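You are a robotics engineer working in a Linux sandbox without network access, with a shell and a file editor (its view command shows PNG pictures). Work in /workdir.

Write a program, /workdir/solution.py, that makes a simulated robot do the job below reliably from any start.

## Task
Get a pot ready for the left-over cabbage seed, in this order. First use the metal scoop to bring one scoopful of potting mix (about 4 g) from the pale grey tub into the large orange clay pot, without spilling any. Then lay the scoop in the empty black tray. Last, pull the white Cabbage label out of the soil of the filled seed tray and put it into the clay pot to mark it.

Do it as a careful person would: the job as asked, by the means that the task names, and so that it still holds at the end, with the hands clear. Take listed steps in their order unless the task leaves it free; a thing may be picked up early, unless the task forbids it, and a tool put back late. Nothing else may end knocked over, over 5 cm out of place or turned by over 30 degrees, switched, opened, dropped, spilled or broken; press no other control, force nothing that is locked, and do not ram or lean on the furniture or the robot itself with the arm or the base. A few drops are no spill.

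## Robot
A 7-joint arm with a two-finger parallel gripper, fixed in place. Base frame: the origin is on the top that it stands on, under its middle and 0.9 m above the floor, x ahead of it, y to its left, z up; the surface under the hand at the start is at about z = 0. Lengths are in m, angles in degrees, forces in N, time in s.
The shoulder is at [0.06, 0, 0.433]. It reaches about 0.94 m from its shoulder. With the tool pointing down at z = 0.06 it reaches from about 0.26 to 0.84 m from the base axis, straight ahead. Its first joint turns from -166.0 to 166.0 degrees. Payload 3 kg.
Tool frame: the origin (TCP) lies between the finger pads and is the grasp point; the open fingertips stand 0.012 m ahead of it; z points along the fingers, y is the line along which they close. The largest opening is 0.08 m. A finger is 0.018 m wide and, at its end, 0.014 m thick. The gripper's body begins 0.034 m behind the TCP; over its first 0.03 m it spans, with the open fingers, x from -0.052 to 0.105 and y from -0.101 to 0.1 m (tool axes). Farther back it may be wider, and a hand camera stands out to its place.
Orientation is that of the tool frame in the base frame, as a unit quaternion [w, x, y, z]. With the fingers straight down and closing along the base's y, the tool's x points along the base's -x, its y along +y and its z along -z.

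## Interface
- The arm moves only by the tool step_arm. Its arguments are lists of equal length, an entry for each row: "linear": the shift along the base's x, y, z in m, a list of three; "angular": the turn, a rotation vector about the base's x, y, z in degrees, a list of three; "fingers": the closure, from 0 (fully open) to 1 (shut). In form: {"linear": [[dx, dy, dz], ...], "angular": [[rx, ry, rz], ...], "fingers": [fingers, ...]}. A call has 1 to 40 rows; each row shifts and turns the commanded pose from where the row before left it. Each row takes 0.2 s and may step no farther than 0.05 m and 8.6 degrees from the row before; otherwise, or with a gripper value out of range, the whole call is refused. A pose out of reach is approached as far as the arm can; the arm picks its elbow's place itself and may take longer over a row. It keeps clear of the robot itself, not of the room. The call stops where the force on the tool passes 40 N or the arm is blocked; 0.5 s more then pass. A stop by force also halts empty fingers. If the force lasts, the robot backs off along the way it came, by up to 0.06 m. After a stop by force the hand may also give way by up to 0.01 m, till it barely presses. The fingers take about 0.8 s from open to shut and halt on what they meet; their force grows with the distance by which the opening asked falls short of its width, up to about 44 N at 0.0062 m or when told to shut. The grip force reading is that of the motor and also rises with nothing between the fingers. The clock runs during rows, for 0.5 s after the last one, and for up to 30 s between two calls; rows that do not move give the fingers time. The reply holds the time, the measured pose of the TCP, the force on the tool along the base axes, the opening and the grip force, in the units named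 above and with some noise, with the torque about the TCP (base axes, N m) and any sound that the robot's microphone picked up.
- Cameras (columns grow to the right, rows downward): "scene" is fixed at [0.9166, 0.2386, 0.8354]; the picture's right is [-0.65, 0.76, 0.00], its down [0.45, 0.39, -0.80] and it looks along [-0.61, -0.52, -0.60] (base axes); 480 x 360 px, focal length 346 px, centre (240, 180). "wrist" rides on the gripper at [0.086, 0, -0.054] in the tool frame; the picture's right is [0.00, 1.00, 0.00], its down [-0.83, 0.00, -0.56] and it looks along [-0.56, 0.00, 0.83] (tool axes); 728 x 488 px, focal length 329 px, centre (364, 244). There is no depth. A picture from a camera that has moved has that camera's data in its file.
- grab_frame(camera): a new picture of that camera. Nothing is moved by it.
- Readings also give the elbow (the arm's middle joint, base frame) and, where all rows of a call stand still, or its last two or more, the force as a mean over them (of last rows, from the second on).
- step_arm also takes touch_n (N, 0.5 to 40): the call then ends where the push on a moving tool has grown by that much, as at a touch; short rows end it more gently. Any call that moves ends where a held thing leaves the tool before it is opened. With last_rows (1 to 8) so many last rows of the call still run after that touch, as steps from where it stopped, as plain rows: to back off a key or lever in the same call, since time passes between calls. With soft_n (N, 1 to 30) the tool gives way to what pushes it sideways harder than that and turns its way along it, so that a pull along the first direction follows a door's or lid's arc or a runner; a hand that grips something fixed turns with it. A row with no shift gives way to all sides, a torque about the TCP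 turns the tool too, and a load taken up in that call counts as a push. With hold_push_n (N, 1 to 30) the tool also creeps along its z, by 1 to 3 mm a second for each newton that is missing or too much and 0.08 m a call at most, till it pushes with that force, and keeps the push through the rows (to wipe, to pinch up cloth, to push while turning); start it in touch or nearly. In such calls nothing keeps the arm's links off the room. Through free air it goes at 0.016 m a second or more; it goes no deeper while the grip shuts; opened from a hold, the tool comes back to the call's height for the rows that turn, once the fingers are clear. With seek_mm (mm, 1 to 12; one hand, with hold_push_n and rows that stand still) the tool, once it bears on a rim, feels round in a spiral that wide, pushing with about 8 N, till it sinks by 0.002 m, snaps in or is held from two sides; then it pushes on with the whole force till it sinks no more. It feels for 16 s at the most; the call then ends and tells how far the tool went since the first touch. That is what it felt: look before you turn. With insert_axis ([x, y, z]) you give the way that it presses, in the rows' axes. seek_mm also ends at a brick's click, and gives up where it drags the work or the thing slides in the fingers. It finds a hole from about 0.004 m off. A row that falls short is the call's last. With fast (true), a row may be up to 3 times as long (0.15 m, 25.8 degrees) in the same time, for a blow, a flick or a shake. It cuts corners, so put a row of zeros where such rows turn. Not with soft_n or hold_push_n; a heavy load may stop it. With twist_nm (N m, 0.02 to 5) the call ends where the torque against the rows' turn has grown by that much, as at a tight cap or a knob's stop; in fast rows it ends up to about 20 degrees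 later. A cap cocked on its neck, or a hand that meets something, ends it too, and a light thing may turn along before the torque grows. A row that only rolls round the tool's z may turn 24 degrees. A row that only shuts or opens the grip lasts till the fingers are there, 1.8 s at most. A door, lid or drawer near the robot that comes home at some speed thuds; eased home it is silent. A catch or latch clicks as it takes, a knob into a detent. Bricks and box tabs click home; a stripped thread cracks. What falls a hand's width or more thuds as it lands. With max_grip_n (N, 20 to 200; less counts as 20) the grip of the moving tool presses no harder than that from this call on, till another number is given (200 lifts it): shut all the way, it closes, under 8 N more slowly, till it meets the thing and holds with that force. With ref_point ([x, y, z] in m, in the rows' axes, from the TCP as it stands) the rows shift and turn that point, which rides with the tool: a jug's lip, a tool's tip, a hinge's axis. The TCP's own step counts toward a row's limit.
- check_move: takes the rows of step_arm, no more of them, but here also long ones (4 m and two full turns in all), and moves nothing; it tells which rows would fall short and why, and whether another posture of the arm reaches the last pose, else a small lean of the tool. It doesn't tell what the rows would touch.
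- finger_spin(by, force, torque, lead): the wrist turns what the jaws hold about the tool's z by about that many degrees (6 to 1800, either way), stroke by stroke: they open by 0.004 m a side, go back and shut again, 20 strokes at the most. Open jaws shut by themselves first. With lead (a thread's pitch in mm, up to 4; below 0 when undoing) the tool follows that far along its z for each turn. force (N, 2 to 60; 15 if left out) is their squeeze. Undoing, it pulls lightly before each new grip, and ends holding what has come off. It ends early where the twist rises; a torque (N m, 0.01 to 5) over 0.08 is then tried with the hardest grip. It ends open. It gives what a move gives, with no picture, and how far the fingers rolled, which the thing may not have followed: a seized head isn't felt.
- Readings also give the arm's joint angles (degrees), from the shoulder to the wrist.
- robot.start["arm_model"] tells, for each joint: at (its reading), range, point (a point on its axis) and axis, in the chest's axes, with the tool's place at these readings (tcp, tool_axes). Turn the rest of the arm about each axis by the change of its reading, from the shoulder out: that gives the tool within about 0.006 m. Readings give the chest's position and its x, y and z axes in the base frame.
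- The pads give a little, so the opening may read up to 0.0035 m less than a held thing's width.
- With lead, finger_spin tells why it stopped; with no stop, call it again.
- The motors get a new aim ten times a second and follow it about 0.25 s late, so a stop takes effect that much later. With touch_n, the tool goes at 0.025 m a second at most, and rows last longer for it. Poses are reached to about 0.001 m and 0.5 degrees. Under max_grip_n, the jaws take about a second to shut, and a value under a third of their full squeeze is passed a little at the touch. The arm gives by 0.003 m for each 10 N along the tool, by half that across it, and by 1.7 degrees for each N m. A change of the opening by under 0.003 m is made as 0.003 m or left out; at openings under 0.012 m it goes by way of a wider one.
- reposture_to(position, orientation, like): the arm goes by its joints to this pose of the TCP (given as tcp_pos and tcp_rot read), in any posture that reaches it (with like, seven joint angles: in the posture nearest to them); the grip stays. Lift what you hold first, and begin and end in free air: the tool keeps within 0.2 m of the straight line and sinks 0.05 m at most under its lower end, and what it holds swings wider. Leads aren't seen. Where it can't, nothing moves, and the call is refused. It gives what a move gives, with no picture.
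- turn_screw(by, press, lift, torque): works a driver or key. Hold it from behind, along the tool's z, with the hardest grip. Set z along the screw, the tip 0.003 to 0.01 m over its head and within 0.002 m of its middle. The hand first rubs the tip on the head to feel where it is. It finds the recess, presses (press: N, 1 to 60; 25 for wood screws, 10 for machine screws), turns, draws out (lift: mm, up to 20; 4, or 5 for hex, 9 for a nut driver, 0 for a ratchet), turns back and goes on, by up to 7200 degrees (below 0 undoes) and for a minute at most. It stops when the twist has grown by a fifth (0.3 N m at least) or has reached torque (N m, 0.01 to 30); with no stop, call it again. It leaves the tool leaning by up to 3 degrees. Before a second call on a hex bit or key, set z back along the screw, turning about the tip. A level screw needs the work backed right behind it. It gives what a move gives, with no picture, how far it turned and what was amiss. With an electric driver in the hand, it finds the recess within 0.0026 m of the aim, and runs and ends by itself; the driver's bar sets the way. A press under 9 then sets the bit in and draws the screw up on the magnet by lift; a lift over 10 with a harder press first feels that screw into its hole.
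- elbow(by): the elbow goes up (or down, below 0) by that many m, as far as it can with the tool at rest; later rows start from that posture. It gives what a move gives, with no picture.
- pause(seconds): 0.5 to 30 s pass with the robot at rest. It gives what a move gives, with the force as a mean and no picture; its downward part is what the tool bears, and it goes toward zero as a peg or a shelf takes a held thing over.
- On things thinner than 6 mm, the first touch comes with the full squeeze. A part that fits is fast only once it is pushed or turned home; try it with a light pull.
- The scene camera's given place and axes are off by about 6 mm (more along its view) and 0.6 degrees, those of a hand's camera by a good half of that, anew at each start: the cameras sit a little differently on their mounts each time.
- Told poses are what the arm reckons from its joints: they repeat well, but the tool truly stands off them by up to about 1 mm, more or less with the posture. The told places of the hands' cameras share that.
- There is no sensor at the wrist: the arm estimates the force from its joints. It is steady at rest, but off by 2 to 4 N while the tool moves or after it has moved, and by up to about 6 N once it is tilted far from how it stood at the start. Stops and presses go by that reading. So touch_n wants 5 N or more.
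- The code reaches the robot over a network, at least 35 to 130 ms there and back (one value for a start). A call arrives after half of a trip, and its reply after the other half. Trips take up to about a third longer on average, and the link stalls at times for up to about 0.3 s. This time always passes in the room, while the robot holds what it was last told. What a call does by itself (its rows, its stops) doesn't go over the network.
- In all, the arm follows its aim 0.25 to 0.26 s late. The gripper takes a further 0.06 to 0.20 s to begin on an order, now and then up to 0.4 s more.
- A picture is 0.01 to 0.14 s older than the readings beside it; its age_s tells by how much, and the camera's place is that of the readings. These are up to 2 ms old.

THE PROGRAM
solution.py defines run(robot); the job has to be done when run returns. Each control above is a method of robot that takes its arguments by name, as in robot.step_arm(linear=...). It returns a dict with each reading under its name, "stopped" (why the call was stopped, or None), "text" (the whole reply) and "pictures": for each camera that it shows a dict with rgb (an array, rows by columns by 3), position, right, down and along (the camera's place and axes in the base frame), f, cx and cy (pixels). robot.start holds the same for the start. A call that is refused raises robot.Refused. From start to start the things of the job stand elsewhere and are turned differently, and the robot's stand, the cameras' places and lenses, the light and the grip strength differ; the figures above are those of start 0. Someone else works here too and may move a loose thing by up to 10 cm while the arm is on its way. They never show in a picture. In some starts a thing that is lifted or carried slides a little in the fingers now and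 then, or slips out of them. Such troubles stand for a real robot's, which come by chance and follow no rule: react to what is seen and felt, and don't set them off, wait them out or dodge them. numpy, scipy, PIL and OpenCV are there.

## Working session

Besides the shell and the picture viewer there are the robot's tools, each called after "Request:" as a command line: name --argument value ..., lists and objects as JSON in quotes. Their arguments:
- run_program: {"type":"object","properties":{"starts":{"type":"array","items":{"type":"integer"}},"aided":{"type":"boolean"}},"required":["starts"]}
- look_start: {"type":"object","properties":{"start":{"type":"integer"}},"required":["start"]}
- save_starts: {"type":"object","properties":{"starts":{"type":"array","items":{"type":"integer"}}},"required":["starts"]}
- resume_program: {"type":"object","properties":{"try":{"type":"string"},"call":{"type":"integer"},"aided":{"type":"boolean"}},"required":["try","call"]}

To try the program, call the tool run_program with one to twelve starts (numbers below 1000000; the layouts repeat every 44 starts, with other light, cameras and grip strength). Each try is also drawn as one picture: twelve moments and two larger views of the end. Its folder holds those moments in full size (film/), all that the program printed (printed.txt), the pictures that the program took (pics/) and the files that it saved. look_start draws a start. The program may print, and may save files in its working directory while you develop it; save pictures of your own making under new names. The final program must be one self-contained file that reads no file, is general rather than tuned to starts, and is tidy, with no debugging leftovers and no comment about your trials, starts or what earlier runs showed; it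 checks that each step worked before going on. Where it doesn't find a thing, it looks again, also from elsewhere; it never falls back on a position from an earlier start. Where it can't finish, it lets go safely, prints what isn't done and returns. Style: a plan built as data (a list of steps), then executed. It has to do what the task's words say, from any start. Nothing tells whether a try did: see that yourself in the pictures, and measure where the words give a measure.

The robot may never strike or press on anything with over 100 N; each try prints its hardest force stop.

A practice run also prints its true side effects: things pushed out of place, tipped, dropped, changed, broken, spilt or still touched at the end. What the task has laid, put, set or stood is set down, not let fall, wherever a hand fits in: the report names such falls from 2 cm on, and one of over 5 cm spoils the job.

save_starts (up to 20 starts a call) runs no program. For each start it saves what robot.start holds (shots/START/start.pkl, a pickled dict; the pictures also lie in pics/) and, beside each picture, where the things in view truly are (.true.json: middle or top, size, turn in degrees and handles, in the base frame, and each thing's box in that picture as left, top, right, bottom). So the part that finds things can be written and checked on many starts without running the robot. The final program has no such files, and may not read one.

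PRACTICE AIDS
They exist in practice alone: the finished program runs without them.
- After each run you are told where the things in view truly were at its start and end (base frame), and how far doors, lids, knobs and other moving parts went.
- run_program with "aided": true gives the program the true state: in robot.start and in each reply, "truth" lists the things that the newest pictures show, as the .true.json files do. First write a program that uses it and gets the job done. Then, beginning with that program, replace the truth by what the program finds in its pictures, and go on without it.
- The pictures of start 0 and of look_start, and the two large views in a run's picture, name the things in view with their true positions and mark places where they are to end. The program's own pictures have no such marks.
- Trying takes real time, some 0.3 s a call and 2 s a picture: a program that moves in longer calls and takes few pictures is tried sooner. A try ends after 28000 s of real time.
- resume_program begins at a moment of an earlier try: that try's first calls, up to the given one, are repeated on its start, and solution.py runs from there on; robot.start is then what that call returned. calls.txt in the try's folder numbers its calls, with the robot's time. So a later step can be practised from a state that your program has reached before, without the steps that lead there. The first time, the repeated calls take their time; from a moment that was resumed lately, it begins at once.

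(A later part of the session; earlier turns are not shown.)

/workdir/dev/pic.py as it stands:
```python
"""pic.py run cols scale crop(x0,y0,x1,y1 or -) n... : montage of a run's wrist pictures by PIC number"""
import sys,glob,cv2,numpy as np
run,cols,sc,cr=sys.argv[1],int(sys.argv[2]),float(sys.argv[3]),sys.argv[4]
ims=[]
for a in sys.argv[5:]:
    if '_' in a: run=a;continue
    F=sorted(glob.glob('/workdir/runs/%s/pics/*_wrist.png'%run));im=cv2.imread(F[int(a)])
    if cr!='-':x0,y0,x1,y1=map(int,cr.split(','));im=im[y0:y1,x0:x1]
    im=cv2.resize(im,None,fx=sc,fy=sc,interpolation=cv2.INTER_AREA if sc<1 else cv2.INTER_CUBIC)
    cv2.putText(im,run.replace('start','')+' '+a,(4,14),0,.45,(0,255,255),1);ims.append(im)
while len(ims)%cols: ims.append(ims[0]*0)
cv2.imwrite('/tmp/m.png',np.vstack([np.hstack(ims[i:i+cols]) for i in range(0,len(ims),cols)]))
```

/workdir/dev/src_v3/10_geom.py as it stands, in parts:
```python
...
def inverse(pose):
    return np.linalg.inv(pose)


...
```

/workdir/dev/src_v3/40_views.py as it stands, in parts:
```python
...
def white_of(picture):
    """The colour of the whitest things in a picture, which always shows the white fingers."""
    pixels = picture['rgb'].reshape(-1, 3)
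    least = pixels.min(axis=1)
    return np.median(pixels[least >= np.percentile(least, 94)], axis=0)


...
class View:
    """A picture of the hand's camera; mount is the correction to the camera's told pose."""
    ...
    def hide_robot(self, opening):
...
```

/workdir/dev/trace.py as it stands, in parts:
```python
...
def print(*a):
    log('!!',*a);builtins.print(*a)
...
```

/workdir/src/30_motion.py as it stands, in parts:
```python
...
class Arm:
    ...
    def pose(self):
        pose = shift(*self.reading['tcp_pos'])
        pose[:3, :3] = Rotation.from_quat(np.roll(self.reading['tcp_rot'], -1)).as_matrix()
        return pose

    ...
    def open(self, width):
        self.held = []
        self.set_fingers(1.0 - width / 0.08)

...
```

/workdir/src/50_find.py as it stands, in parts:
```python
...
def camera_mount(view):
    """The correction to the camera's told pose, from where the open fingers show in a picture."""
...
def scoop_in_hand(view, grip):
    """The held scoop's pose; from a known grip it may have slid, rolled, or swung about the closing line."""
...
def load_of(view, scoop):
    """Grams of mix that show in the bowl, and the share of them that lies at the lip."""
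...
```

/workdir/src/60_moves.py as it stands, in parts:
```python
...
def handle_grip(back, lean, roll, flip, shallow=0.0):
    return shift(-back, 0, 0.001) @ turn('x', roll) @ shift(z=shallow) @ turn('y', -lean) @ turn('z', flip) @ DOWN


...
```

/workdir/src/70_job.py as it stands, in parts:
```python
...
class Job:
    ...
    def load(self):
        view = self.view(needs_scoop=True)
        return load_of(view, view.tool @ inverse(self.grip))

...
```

```bash
cd /workdir && cat src/70_job.py
```

```text
# ---------------------------------------------------------------- what the robot knows of the job

FOUND, READY, SCOOP_HELD, FILLED = 'things found', 'scoop within reach', 'scoop in hand', 'scoop filled'
POURED, EMPTIED, LAID = 'mix in the pot', 'scoop empty', 'scoop in the tray'
LABEL_READY, LABEL_HELD, PLANTED = 'label within reach', 'label in hand', 'label put into the pot'
MARKED, TIDY, CLEAR = 'label seen in the pot', 'seed tray in its place', 'hand clear'
SCOOPFUL = 4.1  # g
DIG_HOLLOW = 0.0005  # how much lower the mix lies where the scoop has dug
SEED_TRAY_PRESS = 0.009  # how far the arm is sprung against the seed tray to slide it
SURVEY = [(0, 0.55), (30, 0.62), (0, 0.27), (-30, 0.62), (0, 0.68), (50, 0.27), (-50, 0.27), (75, 0.55),
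          (-75, 0.55), (115, 0.45), (-115, 0.45)]  # bearing from the tub and distance of the spots to look at


class Job:
    """The arm, the places of the things, and what is done so far."""

    def __init__(self, robot):
        self.robot, self.arm = robot, Arm(robot)
        picture = self.picture()
        self.white = white_of(picture)
        self.mount = camera_mount(View(picture, self.white, np.eye(4)))
        self.scene, self.facts = {}, set()
        self.holding, self.grip, self.taken_at, self.loaded = None, np.eye(4), None, False
        self.lip_height, self.digs = 0.0275, 0
        self.label, self.jams = 'label', 0
        self.seed_tray_home, self.slides = None, 0

    def picture(self):
        return self.robot.grab_frame(camera='wrist')['pictures']['wrist']

    def view(self, needs_scoop=False):
        """A new picture; it also tells how a held scoop sits in the fingers now."""
        self.arm.settle()
        view = View(self.picture(), self.white, self.mount).hide_robot(self.arm.opening)
        if SCOOP_HELD in self.facts:
            fit = scoop_in_hand(view, self.grip)
            if fit.edge > 0.55:
                self.hold('scoop', inverse(fit.pose) @ view.tool)
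            elif needs_scoop:
                raise Shifted('the scoop does not show as it should in the fingers')
            scoop = view.tool @ inverse(self.grip)
            view.hide(carry(scoop, SCOOP_BALLS[:-len(HANDLE), :3]))
            view.hide(carry(scoop, corners((-0.085, -0.011, -0.011), (0, 0.011, 0.011))))
        return view

    def load(self):
        view = self.view(needs_scoop=True)
        return load_of(view, view.tool @ inverse(self.grip))

    def hold(self, name, grip):
        self.holding, self.grip = name, grip
        self.arm.held = riding(SCOOP_BALLS if name == 'scoop' else LABEL_BALLS, grip)

    def release(self, opening):
        """Open the fingers and note where that leaves what they held."""
        if self.holding:
            self.scene[self.holding] = self.arm.pose @ inverse(self.grip)
        self.holding, self.loaded = None, False
        self.facts -= {READY, SCOOP_HELD, FILLED, LABEL_HELD}
        self.arm.open(opening)

    def travel(self, moves, then=None):
        """Go to the start of the best of some moves; a loaded scoop stays level on the way."""
        if self.loaded:
            return self.arm.glide(moves, self.scene)
        return self.arm.approach(moves, self.scene, then)

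    def look_at(self, target, swing, back, height):
        """A view of a point from the robot's side or swung round it, as a list; empty if it can't be had."""
        bearing = heading(target - SHOULDER) + swing
        if SCOOP_HELD in self.facts:
            beside = shift(*target[:2]) @ shift(*unit(bearing + 90) * 0.14)
            moves = scoop_moves([[(0, max(0.28, height - 0.15), -10, 0)]], beside, self.grip)
        else:
            moves = looking_moves(target, bearing, back, height)
        try:
            self.travel(moves)
        except Unreachable:
            return []
        return [self.view()]

    def locate(self, name, views, area, reach, seen=0.6, known=None):
        fit = found(LOOKS[name], views, area, reach, known) if views else None
        if fit and fit.holds(LOOKS[name], seen):
            self.scene[name] = fit.pose
            return True
        return False

    def find(self, name):
        """Look for a thing around its last place, from one side after another."""
        last = self.scene[name][:3, 3] * [1, 1, 0]
        known = None if name == 'scoop' else self.scene[name]
        near = np.hypot(*(last - SHOULDER)[:2]) < 0.4
        height = 0.55 if 'tray' in name else 0.33
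        views = []
        for swing, reach in ((0, 0.14), (80, 0.2), (-80, 0.3), (180, 0.4)):
            views += self.look_at(last, swing + 180 * near, 0.1, min(0.62, height + reach - 0.14))
            if self.locate(name, views, shift(*last), (reach, reach), known=known):
                return views
        del self.scene[name]
        self.facts.discard(FOUND)
        raise Setback(f'the {name} is not to be seen')

    def lined_up(self, name, moves, then=None):
        """Go to the start of the best of some moves at a thing, and fit that move to what is seen from there."""
        return self.checked(name, moves[self.travel(moves, then)])

    def checked(self, name, keys):
        """Look whether a thing is still in its place, and fit a move at it to what is seen."""
        place, grip = self.scene[name], self.grip
        fit = fitted(LOOKS[name], place, [self.view()])
        if fit.holds(LOOKS[name], 0.2):
            self.scene[name] = fit.pose
        elif fit.is_missing(least_edge=0.28):
            self.arm.rise()
            self.find(name)
            raise Setback(f'the {name} was not where it had been')
        adapted = levelled(self.scene[name]) @ inverse(levelled(place)) @ np.array(keys) @ inverse(grip) @ self.grip
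        if np.linalg.norm((adapted - keys)[:, :3, 3], axis=1).max() > 0.02:
            raise Setback(f'the way to the {name} has changed')
        return list(adapted)

    def confirm(self, name):
        """A last look at a thing before the fingers go round it."""
        fit = fitted(LOOKS[name], self.scene[name], [self.view()], (0.0015, 0.001, 0, 4, 0, 0.5))
        if fit.is_missing(least_edge=0.53):
            raise Setback(f'the {name} was not where it had been')

    def reach_down(self, keys):
        if self.arm.move(keys, 0.01, touch_n=12) and np.linalg.norm((self.arm.pose - keys[-1])[:3, 3]) > 0.004:
            raise Setback('something was in the way of the hand')

    def touch_down(self, keys):
        """Go to a pose, and on to a second and a little beyond, until the fingertips touch."""
        self.reach_down(keys[:1])
        self.arm.move(lifted(keys[1], -0.008), 0.002, touch_n=6)

    def pinch(self, name, least, most, closure=1.0):
        """Shut the fingers on a thing and check by their opening that they have it."""
        self.arm.set_fingers(closure)
        if not least < self.arm.opening < most:
            self.arm.open(min(0.08, self.arm.opening + 0.025))
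            raise Setback(f'the fingers missed the {name}')
        self.taken_at = self.arm.aim
        self.hold(name, inverse(self.scene[name]) @ self.arm.aim)

    def set_down(self, keys, opening):
        """Lower a held thing through two poses, to the second of them slowly and by touch, and let go."""
        self.reach_down(keys[:1])
        self.arm.move(keys[1:], 0.002, touch_n=7)
        self.release(opening)

    def slide(self, name, moves, depth):
        """Set the shut fingers on a thing, press by a depth beyond the touch, and take it along."""
        keys = self.lined_up(name, moves)
        self.arm.open(0)
        self.touch_down(keys[1:3])
        press = shift(z=self.arm.pose[2, 3] - keys[2][2, 3] - depth)
        self.arm.move([press @ keys[2], press @ keys[3]], 0.006)
        self.scene[name] = keys[3] @ inverse(keys[2]) @ self.scene[name]
        self.arm.move(keys[4:], 0.02)
        self.arm.open(0.044)


# ---------------------------------------------------------------- the steps

def survey(job):
    """Look over the bench until all the things are found."""
    wanted = {'tub', 'pot', 'tray', 'seed tray'} | (set() if job.facts & {SCOOP_HELD, LAID} else {'scoop'})
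    views, facing = [job.view()], heading(job.arm.pose[:3, 3] - SHOULDER)
    for count, (bearing, distance) in enumerate(SURVEY):
        if 'tub' in job.scene:
            facing = heading(job.scene['tub'][:3, 3] - SHOULDER)
        spot = SHOULDER * [1, 1, 0] + unit(facing + bearing) * distance
        views += job.look_at(spot, 0, 0.07, 0.65) if distance > 0.4 else job.look_at(spot, 180, 0.13, 0.5)
        for name in sorted((wanted | {'green pot'} if count >= 3 else {'tub'}) - set(job.scene)):
            job.locate(name, views, shift(0.25), (0.8, 1.0), seen=0.65)
        if wanted <= set(job.scene):
            return
    raise Setback('not found: ' + ', '.join(sorted(wanted - set(job.scene))))


def bring_scoop_into_reach(job):
    """Move the scoop, where it lies awkwardly, until its handle can be taken from behind."""
    for moves_left in range(4, -1, -1):
        job.find('scoop')
        costs = taking_moves(job.scene).possible(job.scene, job.arm.joints, 900)[1]
        if headroom(job.scene['scoop'], job.scene) > 0.008 and (costs < 1).any():
            return
        if not moves_left:
            raise Setback('the scoop did not come into reach')
        try:
            fetch_scoop(job)
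        except Unreachable:
            job.slide('scoop', drawing_moves(job.scene, job.arm.joints), 0.0005)


def grasp_scoop(job, moves, thinnest):
    """Shut the fingers on the handle at the third pose of a move; gives the move's poses."""
    keys = job.lined_up('scoop', moves)
    job.arm.open(0.044)
    job.reach_down(keys[1:2])
    job.confirm('scoop')
    job.reach_down(keys[2:3])
    job.pinch('scoop', thinnest, 0.026)
    return keys


def fetch_scoop(job):
    keys = grasp_scoop(job, fetching_moves(job.scene, job.arm.joints), 0.011)
    job.arm.move(keys[3:5], 0.025, 6)
    job.set_down(keys[5:7], 0.044)
    job.arm.move(keys[7:], 0.02)


def take_scoop(job):
    job.facts.discard(READY)
    keys = grasp_scoop(job, taking_moves(job.scene), 0.016)
    job.facts.add(SCOOP_HELD)
    job.arm.move(keys[:1], 0.02)


def fill_scoop(job):
    """Dig until the bowl holds about a scoopful; what is too much or too little goes back."""
    while job.digs < 20:
        if job.loaded:
            tip_out(job, 'tub')
            check_empty(job, 'tub')
        job.view()
        if not (22 < dip_of(job.grip) < 45 and -0.066 < job.grip[0, 3] < -0.035):
            raise Shifted('the scoop has shifted in the fingers')
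        grams = weigh(job, dig(job))
        if abs(grams - SCOOPFUL) < min(0.45 + 0.04 * job.digs, 0.75):
            return
        change = np.clip((grams - SCOOPFUL) * 0.0007, -0.003, 0.003) - DIG_HOLLOW
        job.lip_height = np.clip(job.lip_height + change, 0.016, 0.04)
    raise Setback('no dig brought up a scoopful')


def dig(job):
    """Take up mix and hold it nose up over the tub; gives the last three poses of the way."""
    moves = scoop_moves([digging_path(job.lip_height, top) for top in (0.28, 0.34)], job.scene['tub'], job.grip)
    keys = job.lined_up('tub', moves, then=pouring_moves(job.scene, 'pot', job.grip))
    job.arm.move(keys[1:3], 0.03)
    keys = job.checked('tub', keys)
    job.arm.move(keys[2:4], 0.015)
    job.loaded, job.digs = True, job.digs + 1
    job.arm.move(keys[4:8], 0.006, 2)
    job.arm.move(keys[8:12], 0.015, 4)
    return keys[10:]


def weigh(job, keys):
    """Rock the bowl back, farther each time, until the mix has spread out; judge it by the area that it covers."""
    level, rest, back = keys
    loads = []
    for pose in between(rest, back, 1, 1.51)[4:]:
        job.arm.move([pose, pose, rest], 0.03)
        grams, at_lip = job.load()
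        loads.append(grams)
        if at_lip < 0.08 or not 0.3 < grams / SCOOPFUL < 1.7:
            break
    job.arm.move([level], 0.02, 4)
    return np.mean(sorted(loads)[-3:])


def tip_out(job, name):
    """Turn the scoop over in a vessel, with its lip below the rim."""
    keys = job.lined_up(name, pouring_moves(job.scene, name, job.grip, (-140, -115, 115, 140)))
    job.arm.move(keys[1:3], 0.012, 4)
    keys = job.checked(name, keys)
    job.arm.move(keys[3:5], 0.008, 3)
    job.arm.move(keys[5:6], 0.008, 6)
    job.arm.settle()
    job.arm.move([keys[6], keys[1]], 0.03)


def check_empty(job, name):
    """See that the scoop is empty, and tip it again while crumbs stay at its lip."""
    for crumbs in (0.25, 0.25, 0.6, 1.0):
        if job.load()[0] < crumbs:
            job.loaded = False
            return
        tip_out(job, name)
    raise Shifted('the scoop does not come out empty')


def pour_into_pot(job):
    tip_out(job, 'pot')


def finish_pouring(job):
    check_empty(job, 'pot')


def lay_scoop(job):
    keys = job.lined_up('tray', laying_moves(job.scene, job.grip))
    job.reach_down(keys[1:2])
    keys = job.checked('tray', keys)
    job.set_down(keys[2:], 0.04)
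    job.arm.move(keys[:1], 0.02)
    if not job.locate('scoop', [job.view()], shift(*job.scene['scoop'][:2, 3], TRAY_FLOOR), (0.05, 0.05)):
        job.find('scoop')
    outline = carry(inverse(job.scene['tray']) @ job.scene['scoop'], SCOOP_BALLS[:, :3])
    if (np.abs(outline[:, :2]) > TRAY_HALF[:2]).any():
        raise Setback('the scoop does not lie in the tray')


def find_label(job):
    """Find the label, which stands in the soil or, after a slip, may lie on it."""
    views = job.find('seed tray')
    tray = job.scene['seed tray']
    ends = carry(tray, [(x, 0, SEED_TRAY_HEIGHT) for x in (-0.17, 0.17)])
    ends = sorted(ends, key=lambda end: -np.linalg.norm(end - SHOULDER))
    for end, swing in product(ends, (-25, 25, 70)):
        views += job.look_at(end, swing, 0.2, 0.3)
        if job.locate('label', views, tray, TRAY_HALF[:2] + 0.01, seen=1.2):
            middle = job.scene['label'][:3, 3] - [0, 0, 0.025]
            close = [view for swing in (0, -45, 45) for view in job.look_at(middle, swing, 0.17, 0.17)]
            if job.locate('label', close, shift(*middle[:2]), (0.03, 0.03), seen=1.5):
                job.scene['label'] = fitted(LOOKS['label'], job.scene['label'], close,
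                                            (0.002, 0.002, 0.003, 2, 2, 5), count=400).pose
                return 'label'
        if job.locate('fallen label', views, tray, TRAY_HALF[:2] + 0.03, seen=1.5):
            return 'fallen label'
    raise Setback('the label is not to be seen')


def seed_tray_offset(job):
    return job.scene['seed tray'][:3, 3] - job.seed_tray_home if job.slides else np.zeros(3)


def label_moves(job):
    return pulling_moves(job.scene, job.label, 4 if job.jams else 9.5)


def bring_label_into_reach(job):
    """Slide the seed tray nearer if the label is too far out."""
    while True:
        job.label = find_label(job)
        if len(label_moves(job).possible(job.scene, job.arm.joints, 900)[0]):
            return
        if np.linalg.norm(seed_tray_offset(job)) > 0.11 or job.slides == 6:
            raise Unreachable('the label is out of reach')
        if not job.slides:
            job.seed_tray_home = job.scene['seed tray'][:3, 3]
        job.slides += 1
        pull = 0.04 * unit(heading(SHOULDER - job.scene[job.label][:3, 3]))
        job.slide('seed tray', sliding_moves(job.scene, pull), SEED_TRAY_PRESS)


def pull_label(job):
    job.facts.discard(LABEL_READY)
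    moves = label_moves(job)
    keys = moves[job.travel(moves)]
    job.confirm(job.label)
    if job.label == 'label':
        job.arm.open(0.026)
        job.reach_down(keys[1:])
        job.pinch(job.label, 0.0003, 0.004)
    else:
        job.arm.open(0.04)
        job.touch_down(keys[1:])
        job.pinch(job.label, 0.0222, 0.026, closure=0.74)
    job.facts.add(LABEL_HELD)
    if job.arm.move(keys[:1], 0.008, touch_n=8 + 5 * job.jams):
        job.jams += 1
        job.set_down([job.arm.aim, keys[-1]], job.arm.opening + 0.022)
        raise Setback('the label is wedged in the soil')
    job.arm.move(lifted(keys[0], 0.02))


def put_label_in_pot(job):
    opening = job.arm.opening + 0.013
    keys = job.lined_up('pot', planting_moves(job.scene, job.grip, opening))
    try:
        job.reach_down(keys[1:2])
        keys = job.checked('pot', keys)
        job.set_down(keys[2:], opening)
        job.arm.move(keys[:1], 0.02)
    finally:
        if not job.arm.held:
            job.facts.add(PLANTED)


def check_label(job):
    job.arm.open(0.08)
    if label_shows_in(job.view(), job.scene['pot']):
        return
    for swing in (0, 90, -90):
        views = job.look_at(job.scene['pot'][:3, 3], swing, 0.1, 0.36)
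        if any(label_shows_in(view, job.scene['pot']) for view in views):
            return
    job.facts.discard(PLANTED)
    raise Setback('the label does not show in the pot')


def restore_seed_tray(job):
    """Slide the seed tray back if it was drawn nearer."""
    if np.linalg.norm(seed_tray_offset(job)) > 0.02:
        job.slide('seed tray', sliding_moves(job.scene, -seed_tray_offset(job)), SEED_TRAY_PRESS)
        job.arm.open(0.08)
        job.find('seed tray')
    if np.linalg.norm(seed_tray_offset(job)) > 0.02:
        raise Setback('the seed tray is not back in its place')


def move_clear(job):
    job.arm.rise()


def put_back(job):
    """Set the held thing down where it was taken."""
    keys = lifted(job.taken_at, 0.13, 0.014, 0.001)
    job.travel(Moves(np.array(keys)[:, None], gap=0.001))
    job.set_down(keys[1:], job.arm.opening + 0.022)
    job.arm.move(keys[:1], 0.02)


def recover(job, trouble):
    """After a setback: be rid of a grip that is lost or of no use, and make room."""
    if job.holding and not job.arm.held:
        job.release(0.044)
    if job.holding == 'scoop' and (isinstance(trouble, (Unreachable, Shifted)) or SCOOP_HELD not in job.facts):
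        let_go(job)
    job.arm.rise()


def let_go(job):
    """Give up with an empty hand."""
    with suppress(Setback):
        if job.loaded and 'tub' in job.scene:
            tip_out(job, 'tub')
            job.loaded = False
    with suppress(Setback):
        if job.arm.held:
            put_back(job)
    if job.arm.held:
        job.arm.move(lifted(job.arm.aim, -job.arm.aim[2, 3]), 0.002, touch_n=7)
        job.release(job.arm.opening + 0.022)
    job.arm.rise()


# ---------------------------------------------------------------- the plan

@dataclass(frozen=True)
class Step:
    """An action and the fact that it brings about. The first step whose fact is missing is the next to run."""
    action: object
    result: str
    needless_after: tuple = ()
    attempts: int = 6


PLAN = [
    Step(survey, FOUND, (TIDY,), attempts=4),
    Step(bring_scoop_into_reach, READY, (SCOOP_HELD, LAID), attempts=20),
    Step(take_scoop, SCOOP_HELD, (LAID,), attempts=20),
    Step(fill_scoop, FILLED, (POURED,), attempts=12),
    Step(pour_into_pot, POURED),
    Step(finish_pouring, EMPTIED),
    Step(lay_scoop, LAID),
    Step(bring_label_into_reach, LABEL_READY, (LABEL_HELD, PLANTED), attempts=8),
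    Step(pull_label, LABEL_HELD, (PLANTED,), attempts=8),
    Step(put_label_in_pot, PLANTED, attempts=8),
    Step(check_label, MARKED),
    Step(restore_seed_tray, TIDY, attempts=4),
    Step(move_clear, CLEAR),
]


def open_steps(job):
    return [step for step in PLAN if not job.facts & {step.result, *step.needless_after}]


def run(robot):
    job, tried = Job(robot), Counter()
    while steps := open_steps(job):
        step = steps[0]
        if tried[step] == step.attempts:
            with suppress(Setback, robot.Refused):
                let_go(job)
                if FOUND in job.facts:
                    restore_seed_tray(job)
            print('Not done:', ', '.join(step.result for step in steps))
            return
        tried[step] += 1
        try:
            step.action(job)
            job.facts.add(step.result)
        except (Setback, robot.Refused) as trouble:
            print(f'{step.action.__name__}: {trouble}')
            with suppress(Setback, robot.Refused):
                recover(job, trouble)
    print('Done.')
```

```bash
cd /workdir && python3 dev/pic.py 048_start7023 5 .45 - 12 13 14 15 16 17 18 19 20 21 22 23 24 25 26 048_start7124 16 17 18 19 20 21 22 23 24 25
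```

```text
(no output)
```

View /tmp/m.png

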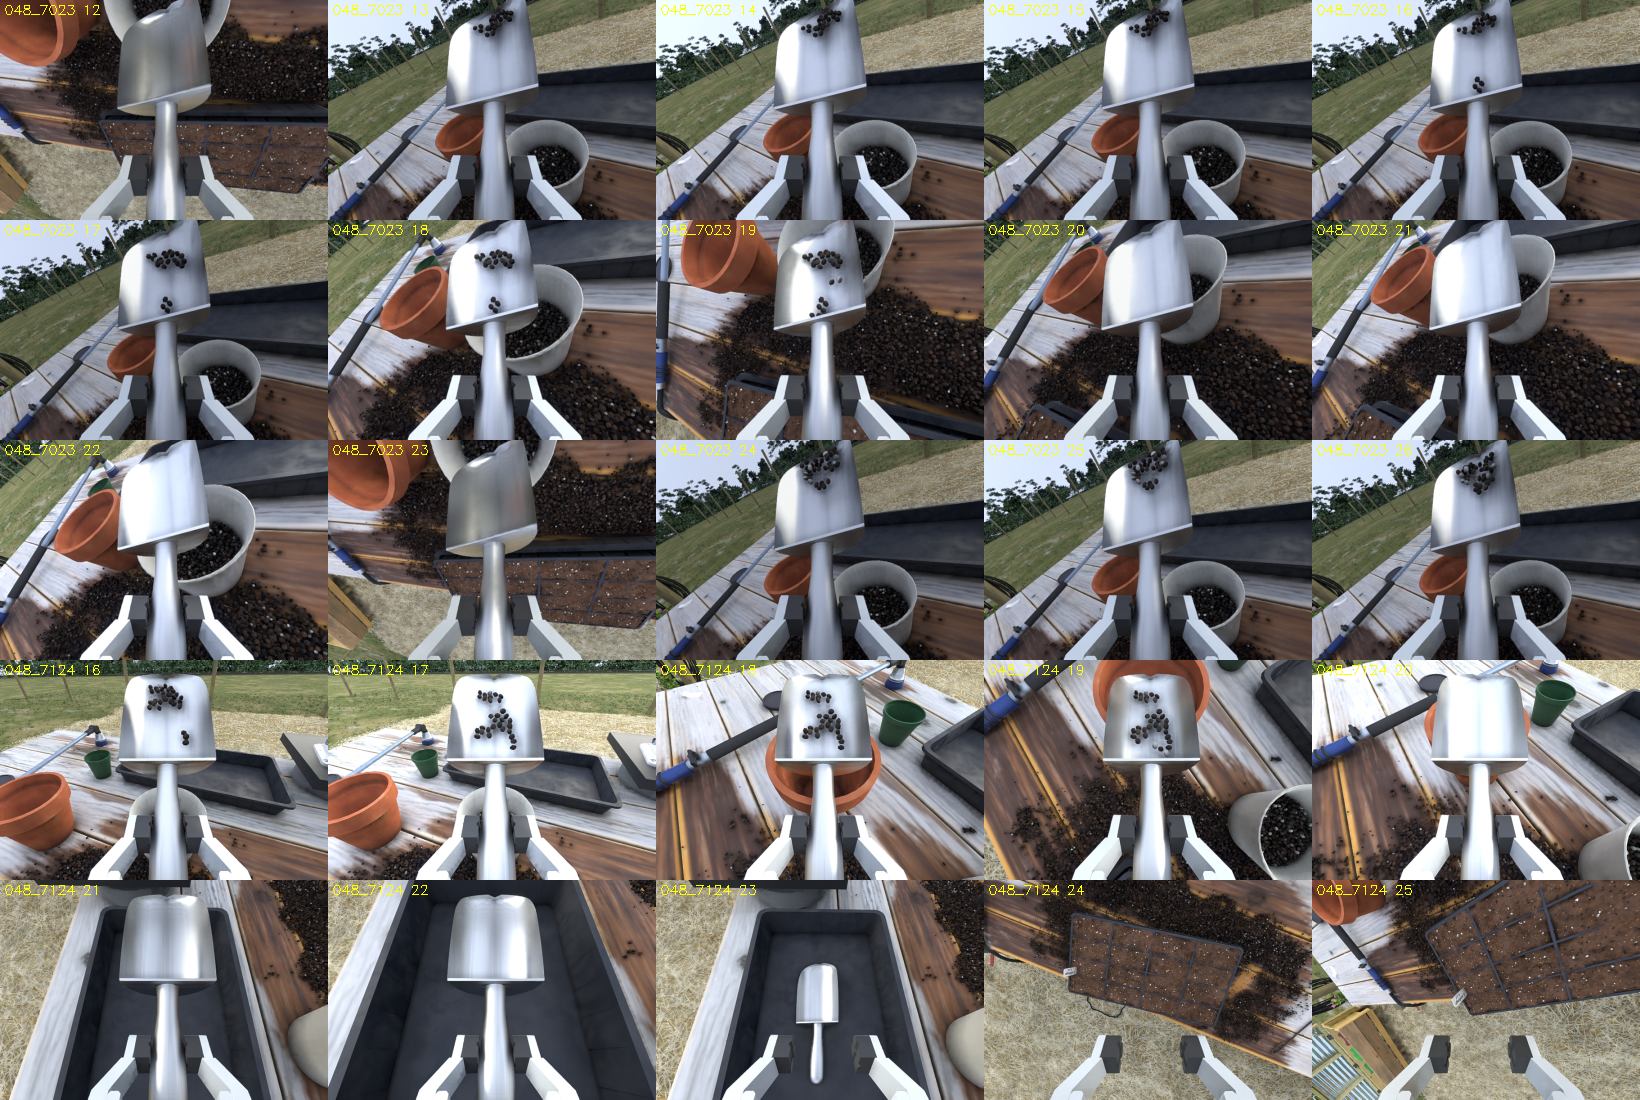

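```bash
cd /workdir && python3 dev/pic.py 048_start7023 4 .55 - 26 27 28 29 30 31 32 33; cat > /tmp/l.py <<'E'
import sys,glob,json,re,cv2,numpy as np
exec(''.join(open(f).read() for f in sorted(glob.glob('/workdir/src/[1-7]*.py'))))
def pic(f):
    j=json.load(open(f[:-4]+'.json'));j=j.get('camera',j) if isinstance(j.get('camera'),dict) else j
    j['rgb']=cv2.imread(f)[...,::-1];return j
d='/workdir/runs/048_start7023'
F=sorted(glob.glob(d+'/pics/*_wrist.png'));P=[pic(f) for f in F]
white=white_of(P[1]);mount=camera_mount(View(P[1],white,np.eye(4)))
grip=handle_grip(.05,57,0,180)
for i in range(11,33):
    v=View(P[i],white,mount).hide_robot(.021)
    fit=scoop_in_hand(v,grip)
    if fit.edge>.55: grip=inverse(fit.pose)@v.tool
    print(i,round(fit.edge,2),np.round(np.degrees(np.arcsin(-fit.pose[2,0]))),np.round(load_of(v,v.tool@inverse(grip)),2))
E
python3 /tmp/l.py
```

```text
11 0.56 -9.0 [0.45 0.  ]
12 0.64 59.0 [0. 0.]
13 0.87 -30.0 [2.53 0.68]
14 0.87 -30.0 [2.52 0.69]
15 0.85 -30.0 [2.53 0.68]
16 0.88 -31.0 [2.63 0.46]
17 0.86 -30.0 [3. 0.]
18 0.78 -9.0 [2.96 0.  ]
19 0.77 18.0 [3.19 0.  ]
20 0.83 -8.0 [0. 0.]
21 0.83 -8.0 [0. 0.]
22 0.8 -10.0 [0. 0.]
23 0.7 61.0 [0. 0.]
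24 0.85 -29.0 [3.38 0.57]
25 0.85 -30.0 [3.34 0.57]
26 0.84 -29.0 [4.06 0.31]
27 0.86 -30.0 [3.54 0.16]
28 0.85 -30.0 [3.69 0.04]
29 0.69 -8.0 [3.6  0.07]
30 0.81 16.0 [3.78 0.03]
31 0.69 -5.0 [0. 0.]
32 0.77 5.0 [0. 0.]
```

View /tmp/m.png

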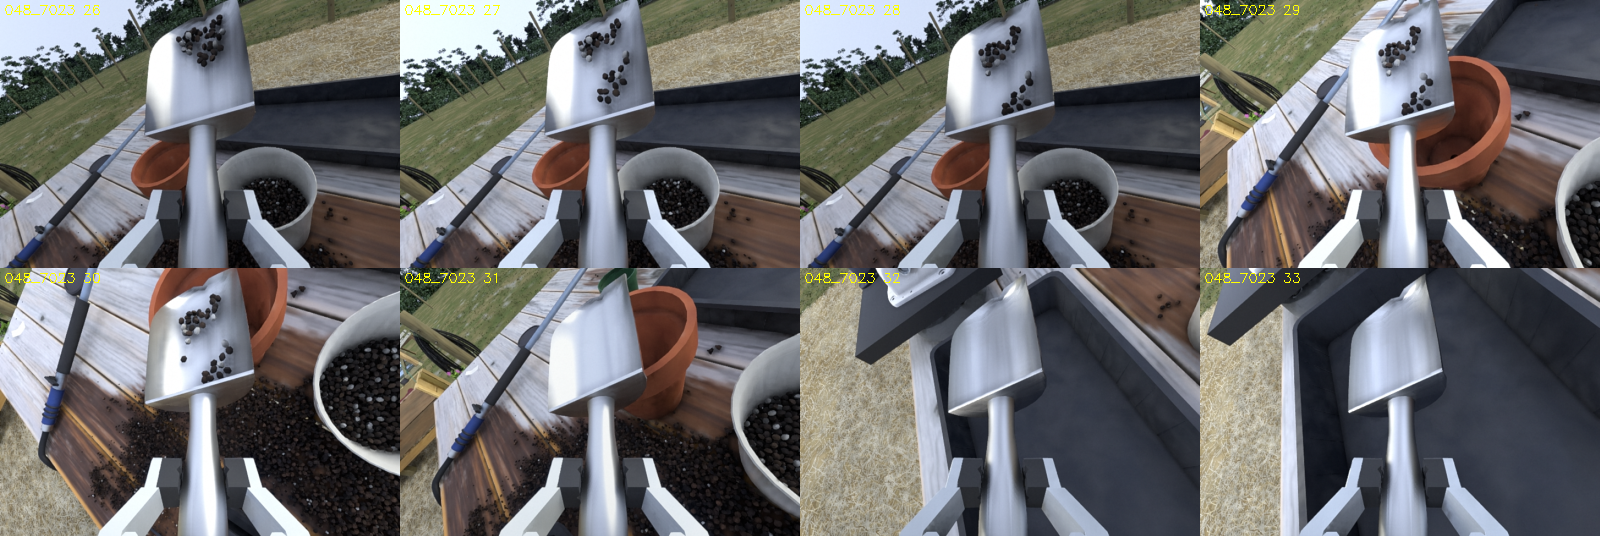

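```bash
cd /workdir && cat src/10_geom.py src/15_things.py src/60_moves.py
```

```text
"""Get a pot ready: a scoopful of mix into the clay pot, the scoop into the black tray, the label into the pot.

Things are found by fitting their outlines and colours to pictures of the hand's camera. Every move is chosen
from many alternatives by rehearsing them with a model of the arm. PLAN, at the end, lists the steps.
"""
from collections import Counter
from contextlib import suppress
from dataclasses import dataclass, field, replace
from itertools import product

import cv2
import numpy as np
from scipy.spatial import ConvexHull
from scipy.spatial.transform import Rotation


# ---------------------------------------------------------------- poses (4 x 4 matrices)

def shift(x=0.0, y=0.0, z=0.0):
    pose = np.eye(4)
    pose[:3, 3] = x, y, z
    return pose


def turn(axis, degrees):
    i, j = {'x': (1, 2), 'y': (2, 0), 'z': (0, 1)}[axis]
    c, s = np.cos(np.radians(degrees)), np.sin(np.radians(degrees))
    pose = np.eye(4)
    pose[[i, i, j, j], [i, j, i, j]] = c, -s, s, c
    return pose


def placed(point, yaw=0.0, pitch=0.0, roll=0.0):
    """A pose at a point; a positive pitch dips its x axis."""
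    return shift(*point) @ turn('z', yaw) @ turn('y', pitch) @ turn('x', roll)


def nudges(amounts):
    """Poses from rows of a shift and a rotation vector in degrees."""
    poses = np.tile(np.eye(4), np.shape(amounts)[:-1] + (1, 1))
    poses[..., :3, 3] = amounts[..., :3]
    poses[..., :3, :3] = Rotation.from_rotvec(amounts[..., 3:], degrees=True).as_matrix()
    return poses


def inverse(pose):
    return np.linalg.inv(pose)


def carry(pose, points):
    return np.asarray(points) @ np.swapaxes(pose[..., :3, :3], -1, -2) + pose[..., None, :3, 3]


def difference(start, end):
    """Shift and rotation vector (radians) from one pose, or stack of poses, to another."""
    spin = end[..., :3, :3] @ np.swapaxes(start[..., :3, :3], -1, -2)
    return end[..., :3, 3] - start[..., :3, 3], Rotation.from_matrix(spin).as_rotvec()


def between(start, end, step=0.03, angle=7.0):
    """Evenly spaced poses after start, up to and with end; works on stacks too."""
    start, end = np.broadcast_arrays(start, end)
    line, spin = difference(start, end)
    count = int(np.ceil(max(np.linalg.norm(line, axis=-1).max() / step,
                            np.degrees(np.linalg.norm(spin, axis=-1).max()) / angle, 1e-3)))
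    poses = []
    for part in np.arange(1, count + 1) / count:
        pose = start.copy()
        pose[..., :3, 3] += line * part
        pose[..., :3, :3] = Rotation.from_rotvec(spin * part).as_matrix() @ start[..., :3, :3]
        poses.append(pose)
    return poses


def heading(vector):
    return float(np.degrees(np.arctan2(vector[1], vector[0])))


def levelled(pose):
    return placed(pose[:3, 3], heading(pose[:3, 0]))


def unit(degrees):
    return np.array([np.cos(np.radians(degrees)), np.sin(np.radians(degrees)), 0.0])


# ---------------------------------------------------------------- the things of the job (m)

VESSELS = {'tub': dict(rim=0.078, foot=0.055, height=0.112, wall=0.0012),
           'pot': dict(rim=0.078, foot=0.048, height=0.14, wall=0.008),
           'green pot': dict(rim=0.042, foot=0.03, height=0.089, wall=0.003)}
TRAY_HALF = np.array([0.27, 0.1375, 0.0])
TRAY_FLOOR, TRAY_HEIGHT, SEED_TRAY_HEIGHT = 0.006, 0.057, 0.082

GRAIN_WIDTH = 0.0055
MIX_PER_AREA = 6450.0  # grams of spread mix to a square metre of what its dark grains hide

# The scoop's frame lies where the handle joins the bowl: x to the lip, z out of the bowl.
SCOOP_REST = shift(z=0.0246) @ turn('x', -11)
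SCOOP_LIP = np.array([0.13, 0.0, -0.0175])
BOWL = np.array([  # x, half width, height of the rim, height of the keel
    (0.0, 0.0353, 0.0083, -0.023), (0.03, 0.0368, 0.0089, -0.0235), (0.06, 0.0377, 0.0096, -0.0235),
    (0.08, 0.0375, 0.0081, -0.0235), (0.095, 0.0365, 0.0046, -0.0235), (0.108, 0.0337, -0.0006, -0.023),
    (0.119, 0.0267, -0.007, -0.0215), (0.127, 0.0169, -0.0121, -0.019), (0.13, 0.004, -0.017, -0.0175)])
HANDLE = np.array([  # x, height of the axis, radius
    (-0.003, -0.002, 0.0079), (-0.0216, -0.001, 0.0076), (-0.0324, -0.0005, 0.0089), (-0.043, 0.0, 0.0101),
    (-0.053, 0.0005, 0.0108), (-0.068, 0.0015, 0.0111), (-0.078, 0.002, 0.0106)])


def bowl_point(x, across):
    """Points of the bowl's skin; across runs from -1 at the right rim to 1 at the left."""
    width, rim, keel = (np.interp(x, BOWL[:, 0], BOWL[:, i]) for i in (1, 2, 3))
    sweep = 2 * np.arctan2(rim - keel, width)
    radius = width / np.sin(sweep)
    return np.stack(np.broadcast_arrays(x, radius * np.sin(sweep * across),
                                        keel + radius * (1 - np.cos(sweep * across))), axis=-1)


SCOOP_BALLS = np.array([(*bowl_point(x, across), 0.0) for x in (0, 0.03, 0.06, 0.09, 0.115, 0.128)
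                        for across in (-1, -0.5, 0, 0.5, 1)] + [(x, 0, z, r) for x, z, r in HANDLE])
SCOOP_MIDDLE = shift(0.02)

# The label's frame lies in the middle of its top edge: x out of its face, z along it and up.
LABEL_TOP = 0.142
LABEL_BALLS = np.array([(0, y, z, 0.001) for y in (-0.012, 0.012) for z in np.linspace(0, -0.1, 6)])


# ---------------------------------------------------------------- grips and paths

def lifted(poses, *heights):
    return [shift(z=height) @ poses for height in heights]


def riding(balls, grip):
    """A held thing's balls in the tool frame; a grip is the tool's pose in the thing's frame."""
    return np.column_stack([carry(inverse(grip), balls[:, :3]), balls[:, 3]]).tolist()


def handle_grip(back, lean, roll, flip, shallow=0.0):
    return shift(-back, 0, 0.001) @ turn('x', roll) @ shift(z=shallow) @ turn('y', -lean) @ turn('z', flip) @ DOWN


def dip_of(grip):
    """The angle by which the fingers point down across the scoop's length."""
    return np.degrees(np.arctan2(np.hypot(*grip[1:3, 2]), grip[0, 2]))


def working_grips():
    """Grips from behind, in which the hand's camera looks into the bowl."""
    choices = list(product((0.05, 0.043), (57, 53), (0, -11, 11, -22, 22)))
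    return (np.array([handle_grip(back, lean, roll, 180) for back, lean, roll in choices]),
            np.array([(0.05 - back) * 20 + (57 - lean) / 20 + abs(roll) / 80 for back, lean, roll in choices]))


def fetching_grips():
    """Any grip on the handle's straight part, which serves to set the scoop elsewhere."""
    choices = list(product((0.054, 0.068), (-35, -15, 0, 25, 50), range(0, 360, 10), (0, 180), (0, 0.003)))
    return (np.array([handle_grip(*choice) for choice in choices]),
            np.array([4 * (back - 0.054) + abs(lean) / 300 + 30 * shallow for back, lean, _, _, shallow in choices]))


def label_grips(most_skew):
    """Pinches of the label's faces at a top corner. Skew gains reach, but much of it wedges the label in the soil."""
    skews = np.linspace(-most_skew, most_skew, 7)
    choices = list(product((-1, 1), range(10, 91, 10), skews, (0, 180), (0.004, 0.008, 0.012)))
    grips = [shift(0, -side * aside, aside / 2 - 0.01) @ turn('z', side * 90 + skew) @ turn('y', dip + 90)
             @ turn('z', flip) for side, dip, skew, flip, aside in choices]
    return np.array(grips), np.array([(skew / 10) ** 2 + aside * 40 + (90 - dip) / 200
                                      for _, dip, skew, _, aside in choices])


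# A path of the scoop lists, for its lip: the way ahead of a vessel's axis, the height, the pitch and the roll.
def hovering(shape):
    """Nose up over a vessel, where the camera sees the rim on both sides of the handle."""
    return 0.06, shape['height'] + 0.065, -10, 0


def digging_path(depth, top):
    """Down by the near wall and across the middle, so as not to shove the tub; then up, and far back."""
    return [hovering(VESSELS['tub']), (0, 0.16, 45, 0), (-0.012, 0.122, 60, 0), (-0.02, depth + 0.03, 66, 0),
            (-0.02, depth, 66, 0), (0.014, depth, 52, 0), (0.02, 0.05, 44, 0), (0.022, 0.08, 36, 0),
            (0.025, 0.14, 20, 0), (0.02, 0.18, -5, 0), (0.02, 0.21, -15, 0), (0.02, top, -30, 0), (0.02, top, -48, 0)]


def pouring_path(shape, over):
    """The lip curls up and keeps mix back, so the scoop is rolled over as well as tipped."""
    path = [(0.01, 0.05, -8, 0), (0, 0.01, 18, 0), (0, -0.008, 35, 0), (0.012, -0.022, 47, np.copysign(30, over)),
            (0.015, -0.022, 47, over), (0.015, 0.06, 47, over)]
    return [hovering(shape)] + [(ahead, shape['height'] + height, pitch, roll) for ahead, height, pitch, roll in path]


def scoop_moves(paths, place, grip, prices=0.0):
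    """Each of the paths at a place, from every side that faces the robot."""
    yaws = heading(place[:3, 3] - SHOULDER) + np.arange(-105, 106, 15)
    keys = [[placed(place[:3, 3], yaw) @ placed((ahead, 0, height), 0, pitch)
             @ shift(*-SCOOP_LIP) @ turn('x', roll) @ grip for ahead, height, pitch, roll in path]
            for yaw, path in product(yaws, paths)]
    return Moves(np.swapaxes(keys, 0, 1), np.resize(prices, len(keys)), finger_balls(0.022), gap=0.008)


def pouring_moves(scene, name, grip, rolls=(-140, 140)):
    paths = [pouring_path(VESSELS[name], over) for over in rolls]
    return scoop_moves(paths, scene[name], grip, (140 - np.abs(rolls)) / 50)


def looking_moves(target, bearing, back, height):
    """Poses that show a target clear of the fingers, from above and back along a bearing."""
    tools, prices = [], []
    for swing, part, roll in product((0, -15, 15), (1, 0.75, 1.25), range(0, 360, 45)):
        eye = target - unit(bearing + swing) * back * part + [0, 0, height]
        dip = np.degrees(np.arctan2(height, back * part))
        tools.append(placed(eye, bearing + swing, dip + 90) @ turn('z', roll) @ turn('x', -8) @ inverse(HAND_CAMERA))
        prices.append(abs(swing) / 150 + abs(part - 1) / 3)
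    return Moves([tools], np.array(prices), finger_balls(0.08), gap=0.03)


def scoop_room(poses, scene):
    """Distance from scoops in these poses to the things around them, the bench left aside."""
    points = carry(np.array(poses), SCOOP_BALLS[:, :3])
    return (things_gap(points, scene) - SCOOP_BALLS[:, 3]).min(axis=-1)


def headroom(poses, scene):
    """The least room that scoops have while they are lifted straight up."""
    return scoop_room(lifted(poses, 0.02, 0.05, 0.08, 0.11), scene).min(axis=0)


def on_bench(poses, scene):
    """Whether scoops in these poses lie between things that stand on the bench, and so away from its edges."""
    feet = [ring(0.13, 0), carry(scene['scoop'], SCOOP_BALLS[:, :3])]
    feet += [carry(scene[name], corners(-TRAY_HALF, TRAY_HALF)) for name in ('tray', 'seed tray')]
    sides = ConvexHull(np.vstack(feet)[:, :2]).equations
    bowl = carry(poses, [(0, 0, 0), (0.08, 0, 0)])[..., :2]
    return (bowl @ sides[:, :2].T + sides[:, 2] < 0.001).all(axis=(-1, -2))


def route_is_free(route, scene):
    poses = np.array(dense(route, 0.02))
    room = scoop_room(poses, scene).min()
    return on_bench(poses, scene).all() and room > min(0.012, scoop_room(route[0], scene) - 0.002)


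def grasping_moves(poses, grips, prices):
    tools = (poses[:, None] @ grips).reshape(-1, 4, 4)
    return Moves(lifted(tools, 0.11, 0.04, 0), np.tile(prices, len(poses)), finger_balls(0.044), gap=0.002)


def taking_moves(scene):
    return grasping_moves(scene['scoop'][None], *working_grips())


def regrasp_places(scene, near):
    """Free places between the stand and the tub where the scoop can be given a working grip, and their costs."""
    toward = shift(SHOULDER[0]) @ turn('z', heading(scene['tub'][:3, 3] - SHOULDER))
    spots = np.random.default_rng(0).uniform([0.15, -0.25, 0, 0, 0, -180], [0.6, 0.25, 0, 0, 0, 180], (12000, 6))
    poses = toward @ nudges(spots) @ inverse(SCOOP_MIDDLE) @ SCOOP_REST
    poses = poses[on_bench(poses, scene) & (scoop_room(poses, scene) > 0.02)][:1200]
    room = headroom(poses, scene)
    poses, room = poses[room > 0.02], room[room > 0.02]
    moves = grasping_moves(poses, working_grips()[0][:1], [0.0])
    index, cost = replace(moves, gap=0.004).possible(scene, near, 2500)
    return poses[index[cost < 0.6]], (cost + np.exp(-room[index] / 0.02))[cost < 0.6]


def fetching_moves(scene, near):
    """Take the scoop any way that suits and set it down for a working grip."""
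    scoop = scene['scoop']
    grips, prices = fetching_grips()
    index, prices = grasping_moves(scoop[None], grips, prices).possible(scene, near, 900)
    grips, prices = grips[index[prices < 1]][:30], prices[prices < 1][:30]
    places, costs = regrasp_places(scene, near)
    if not len(grips) or not len(places):
        raise Unreachable('the handle lies out of reach')
    costs = costs + rows_along([scoop, places]) / 60
    routes = []
    for i, lift in product(cheapest(costs, 60), (0.015, 0.15)):
        route = [scoop, shift(z=lift) @ scoop, *lifted(places[i], lift, 0.012, 0.001)]
        if route_is_free(route, scene):
            routes.append((route, costs[i] + lift * 5))
    choices = list(product(zip(grips, prices), sorted(routes, key=lambda route: route[1])[:24]))
    keys = [lifted(scoop @ grip, 0.11, 0.04) + [pose @ grip for pose in route] + lifted(route[-1] @ grip, 0.11)
            for (grip, _), (route, _) in choices]
    if not choices:
        raise Unreachable('the scoop cannot be lifted here')
    prices = np.array([price + cost for (_, price), (_, cost) in choices])
    return Moves(np.swapaxes(keys, 0, 1), prices, finger_balls(0.044), gap=0.002)


def drawing_moves(scene, near):
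    """Press the shut fingers into the bowl and draw the scoop out to where its handle lies free."""
    scoop = scene['scoop']
    floor = levelled(scoop) @ shift(z=BOWL[:, 3].min())
    presses = np.array([floor @ placed((x, 0, 0), toward, lean) @ turn('z', spin)
                        @ shift(z=0.012 + 0.007 * np.tan(np.radians(lean))) @ DOWN for x, lean, toward, spin
                        in product((0.05, 0.07), (10, 22, 33), range(0, 360, 20), (0, -25, 25, 180))])
    hand = [(0, y, -0.02, 0.012) for y in (-0.012, 0.012)]
    index, _ = Moves(lifted(presses, 0.09, 0), 0.0, hand, gap=0.004).possible(scene, near, 1500)
    pulls = []
    for bearing, length in product(range(0, 360, 15), (0.07, 0.1, 0.13, 0.16)):
        pull = shift(*unit(bearing) * length)
        handle = carry(pull @ scoop, [(-0.04, 0, 0.04)])[0]
        cramp = max(0, 0.3 - np.hypot(*(handle - SHOULDER)[:2])) + max(0, 0.1 - things_gap(handle, scene))
        if route_is_free([scoop, pull @ scoop], scene):
            pulls.append((pull, 15 * cramp + 2 * length))
    choices = list(product(index[:30], sorted(pulls, key=lambda pull: pull[1])[:16]))
    if not choices:
        raise Unreachable('the scoop lies out of reach')
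    keys = [lifted(presses[i], 0.09, 0.012, 0) + lifted(pull @ presses[i], 0, 0.11) for i, (pull, _) in choices]
    return Moves(np.swapaxes(keys, 0, 1), np.array([price for _, (_, price) in choices]), hand, gap=0.004)


def laying_moves(scene, grip):
    """A scoop that has sagged in the fingers meets the floor with its lip and swings back as it is lowered."""
    roll = np.clip(-roll_of(grip), -11, 11)
    floor = scene['tray'] @ shift(z=TRAY_FLOOR + SCOOP_REST[2, 3])
    poses = np.array([floor @ placed((x, y, 0), yaw, 0, roll) @ inverse(SCOOP_MIDDLE)
                      for x, y, yaw in product(np.linspace(-0.12, 0.12, 7), (-0.03, 0, 0.03), range(0, 360, 15))])
    room = scoop_room(poses, scene)
    poses, room = poses[room > 0.02], room[room > 0.02]
    tools = poses @ grip @ turn('y', min(0.0, dip_of(grip) - 32))
    return Moves(lifted(tools, 0.15, 0.07, 0.014, 0.001), np.exp(-room / 0.025), finger_balls(0.04), gap=0.002)


def pulling_moves(scene, name, most_skew):
    """Take the label by its faces if it stands, and by its edges if it has fallen."""
    if name == 'label':
        grips, prices = label_grips(most_skew)
        return Moves(lifted(scene[name] @ grips, 0.06, 0.045, 0.03, 0.015, 0), prices, finger_balls(0.026))
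    grips = [shift(0.012, 0, -0.025) @ turn('y', -90 - lean) @ turn('z', flip)
             for lean, flip in product(range(-30, 31, 10), (0, 180))]
    return Moves(lifted(scene[name] @ np.array(grips), 0.06, 0.012, 0), np.repeat(np.linspace(0.6, 0, 7), 2))


def sliding_moves(scene, pull):
    """Press the shut fingers on the middle of the seed tray and slide it over the bench."""
    tray = scene['seed tray']
    rim = carry(shift(*pull) @ tray, rectangle(*TRAY_HALF[:2], TRAY_HEIGHT)[:, :3])
    if things_gap(rim, {name: scene[name] for name in scene if name != 'seed tray'}).min() < 0.01:
        raise Unreachable('there is no room to slide the seed tray')
    middle = tray @ shift(z=SEED_TRAY_HEIGHT + 0.012)
    presses = np.array([middle @ turn('z', yaw) @ DOWN for yaw in range(0, 360, 20)])
    return Moves(lifted(presses, 0.11, 0.012, 0) + lifted(shift(*pull) @ presses, 0, 0.11))


def planting_moves(scene, grip, opening):
    """The label as deep in the pot as the hand allows; it may be tipped far about the fingers' closing line."""
    across = turn('z', 90 * round(abs(grip[1, 1]))) @ shift(z=0.05) @ grip
    turns = [placed((0, 0, 0), yaw, pitch, roll) @ across
             for yaw, pitch, roll in product(range(0, 360, 20), (0, -20, 20), range(-75, 76, 15))]
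    choices = list(product(np.arange(0.066, 0.125, 0.007), [tool for tool in turns if tool[2, 2] < -0.7]))
    tools = np.array([scene['pot'] @ shift(z=height) @ tool for height, tool in choices])
    return Moves(lifted(tools, 0.17, 0.08, 0.02, 0), np.array([height * 40 for height, _ in choices]),
                 finger_balls(opening) + riding(LABEL_BALLS, grip), gap=0.005, room=7)
```

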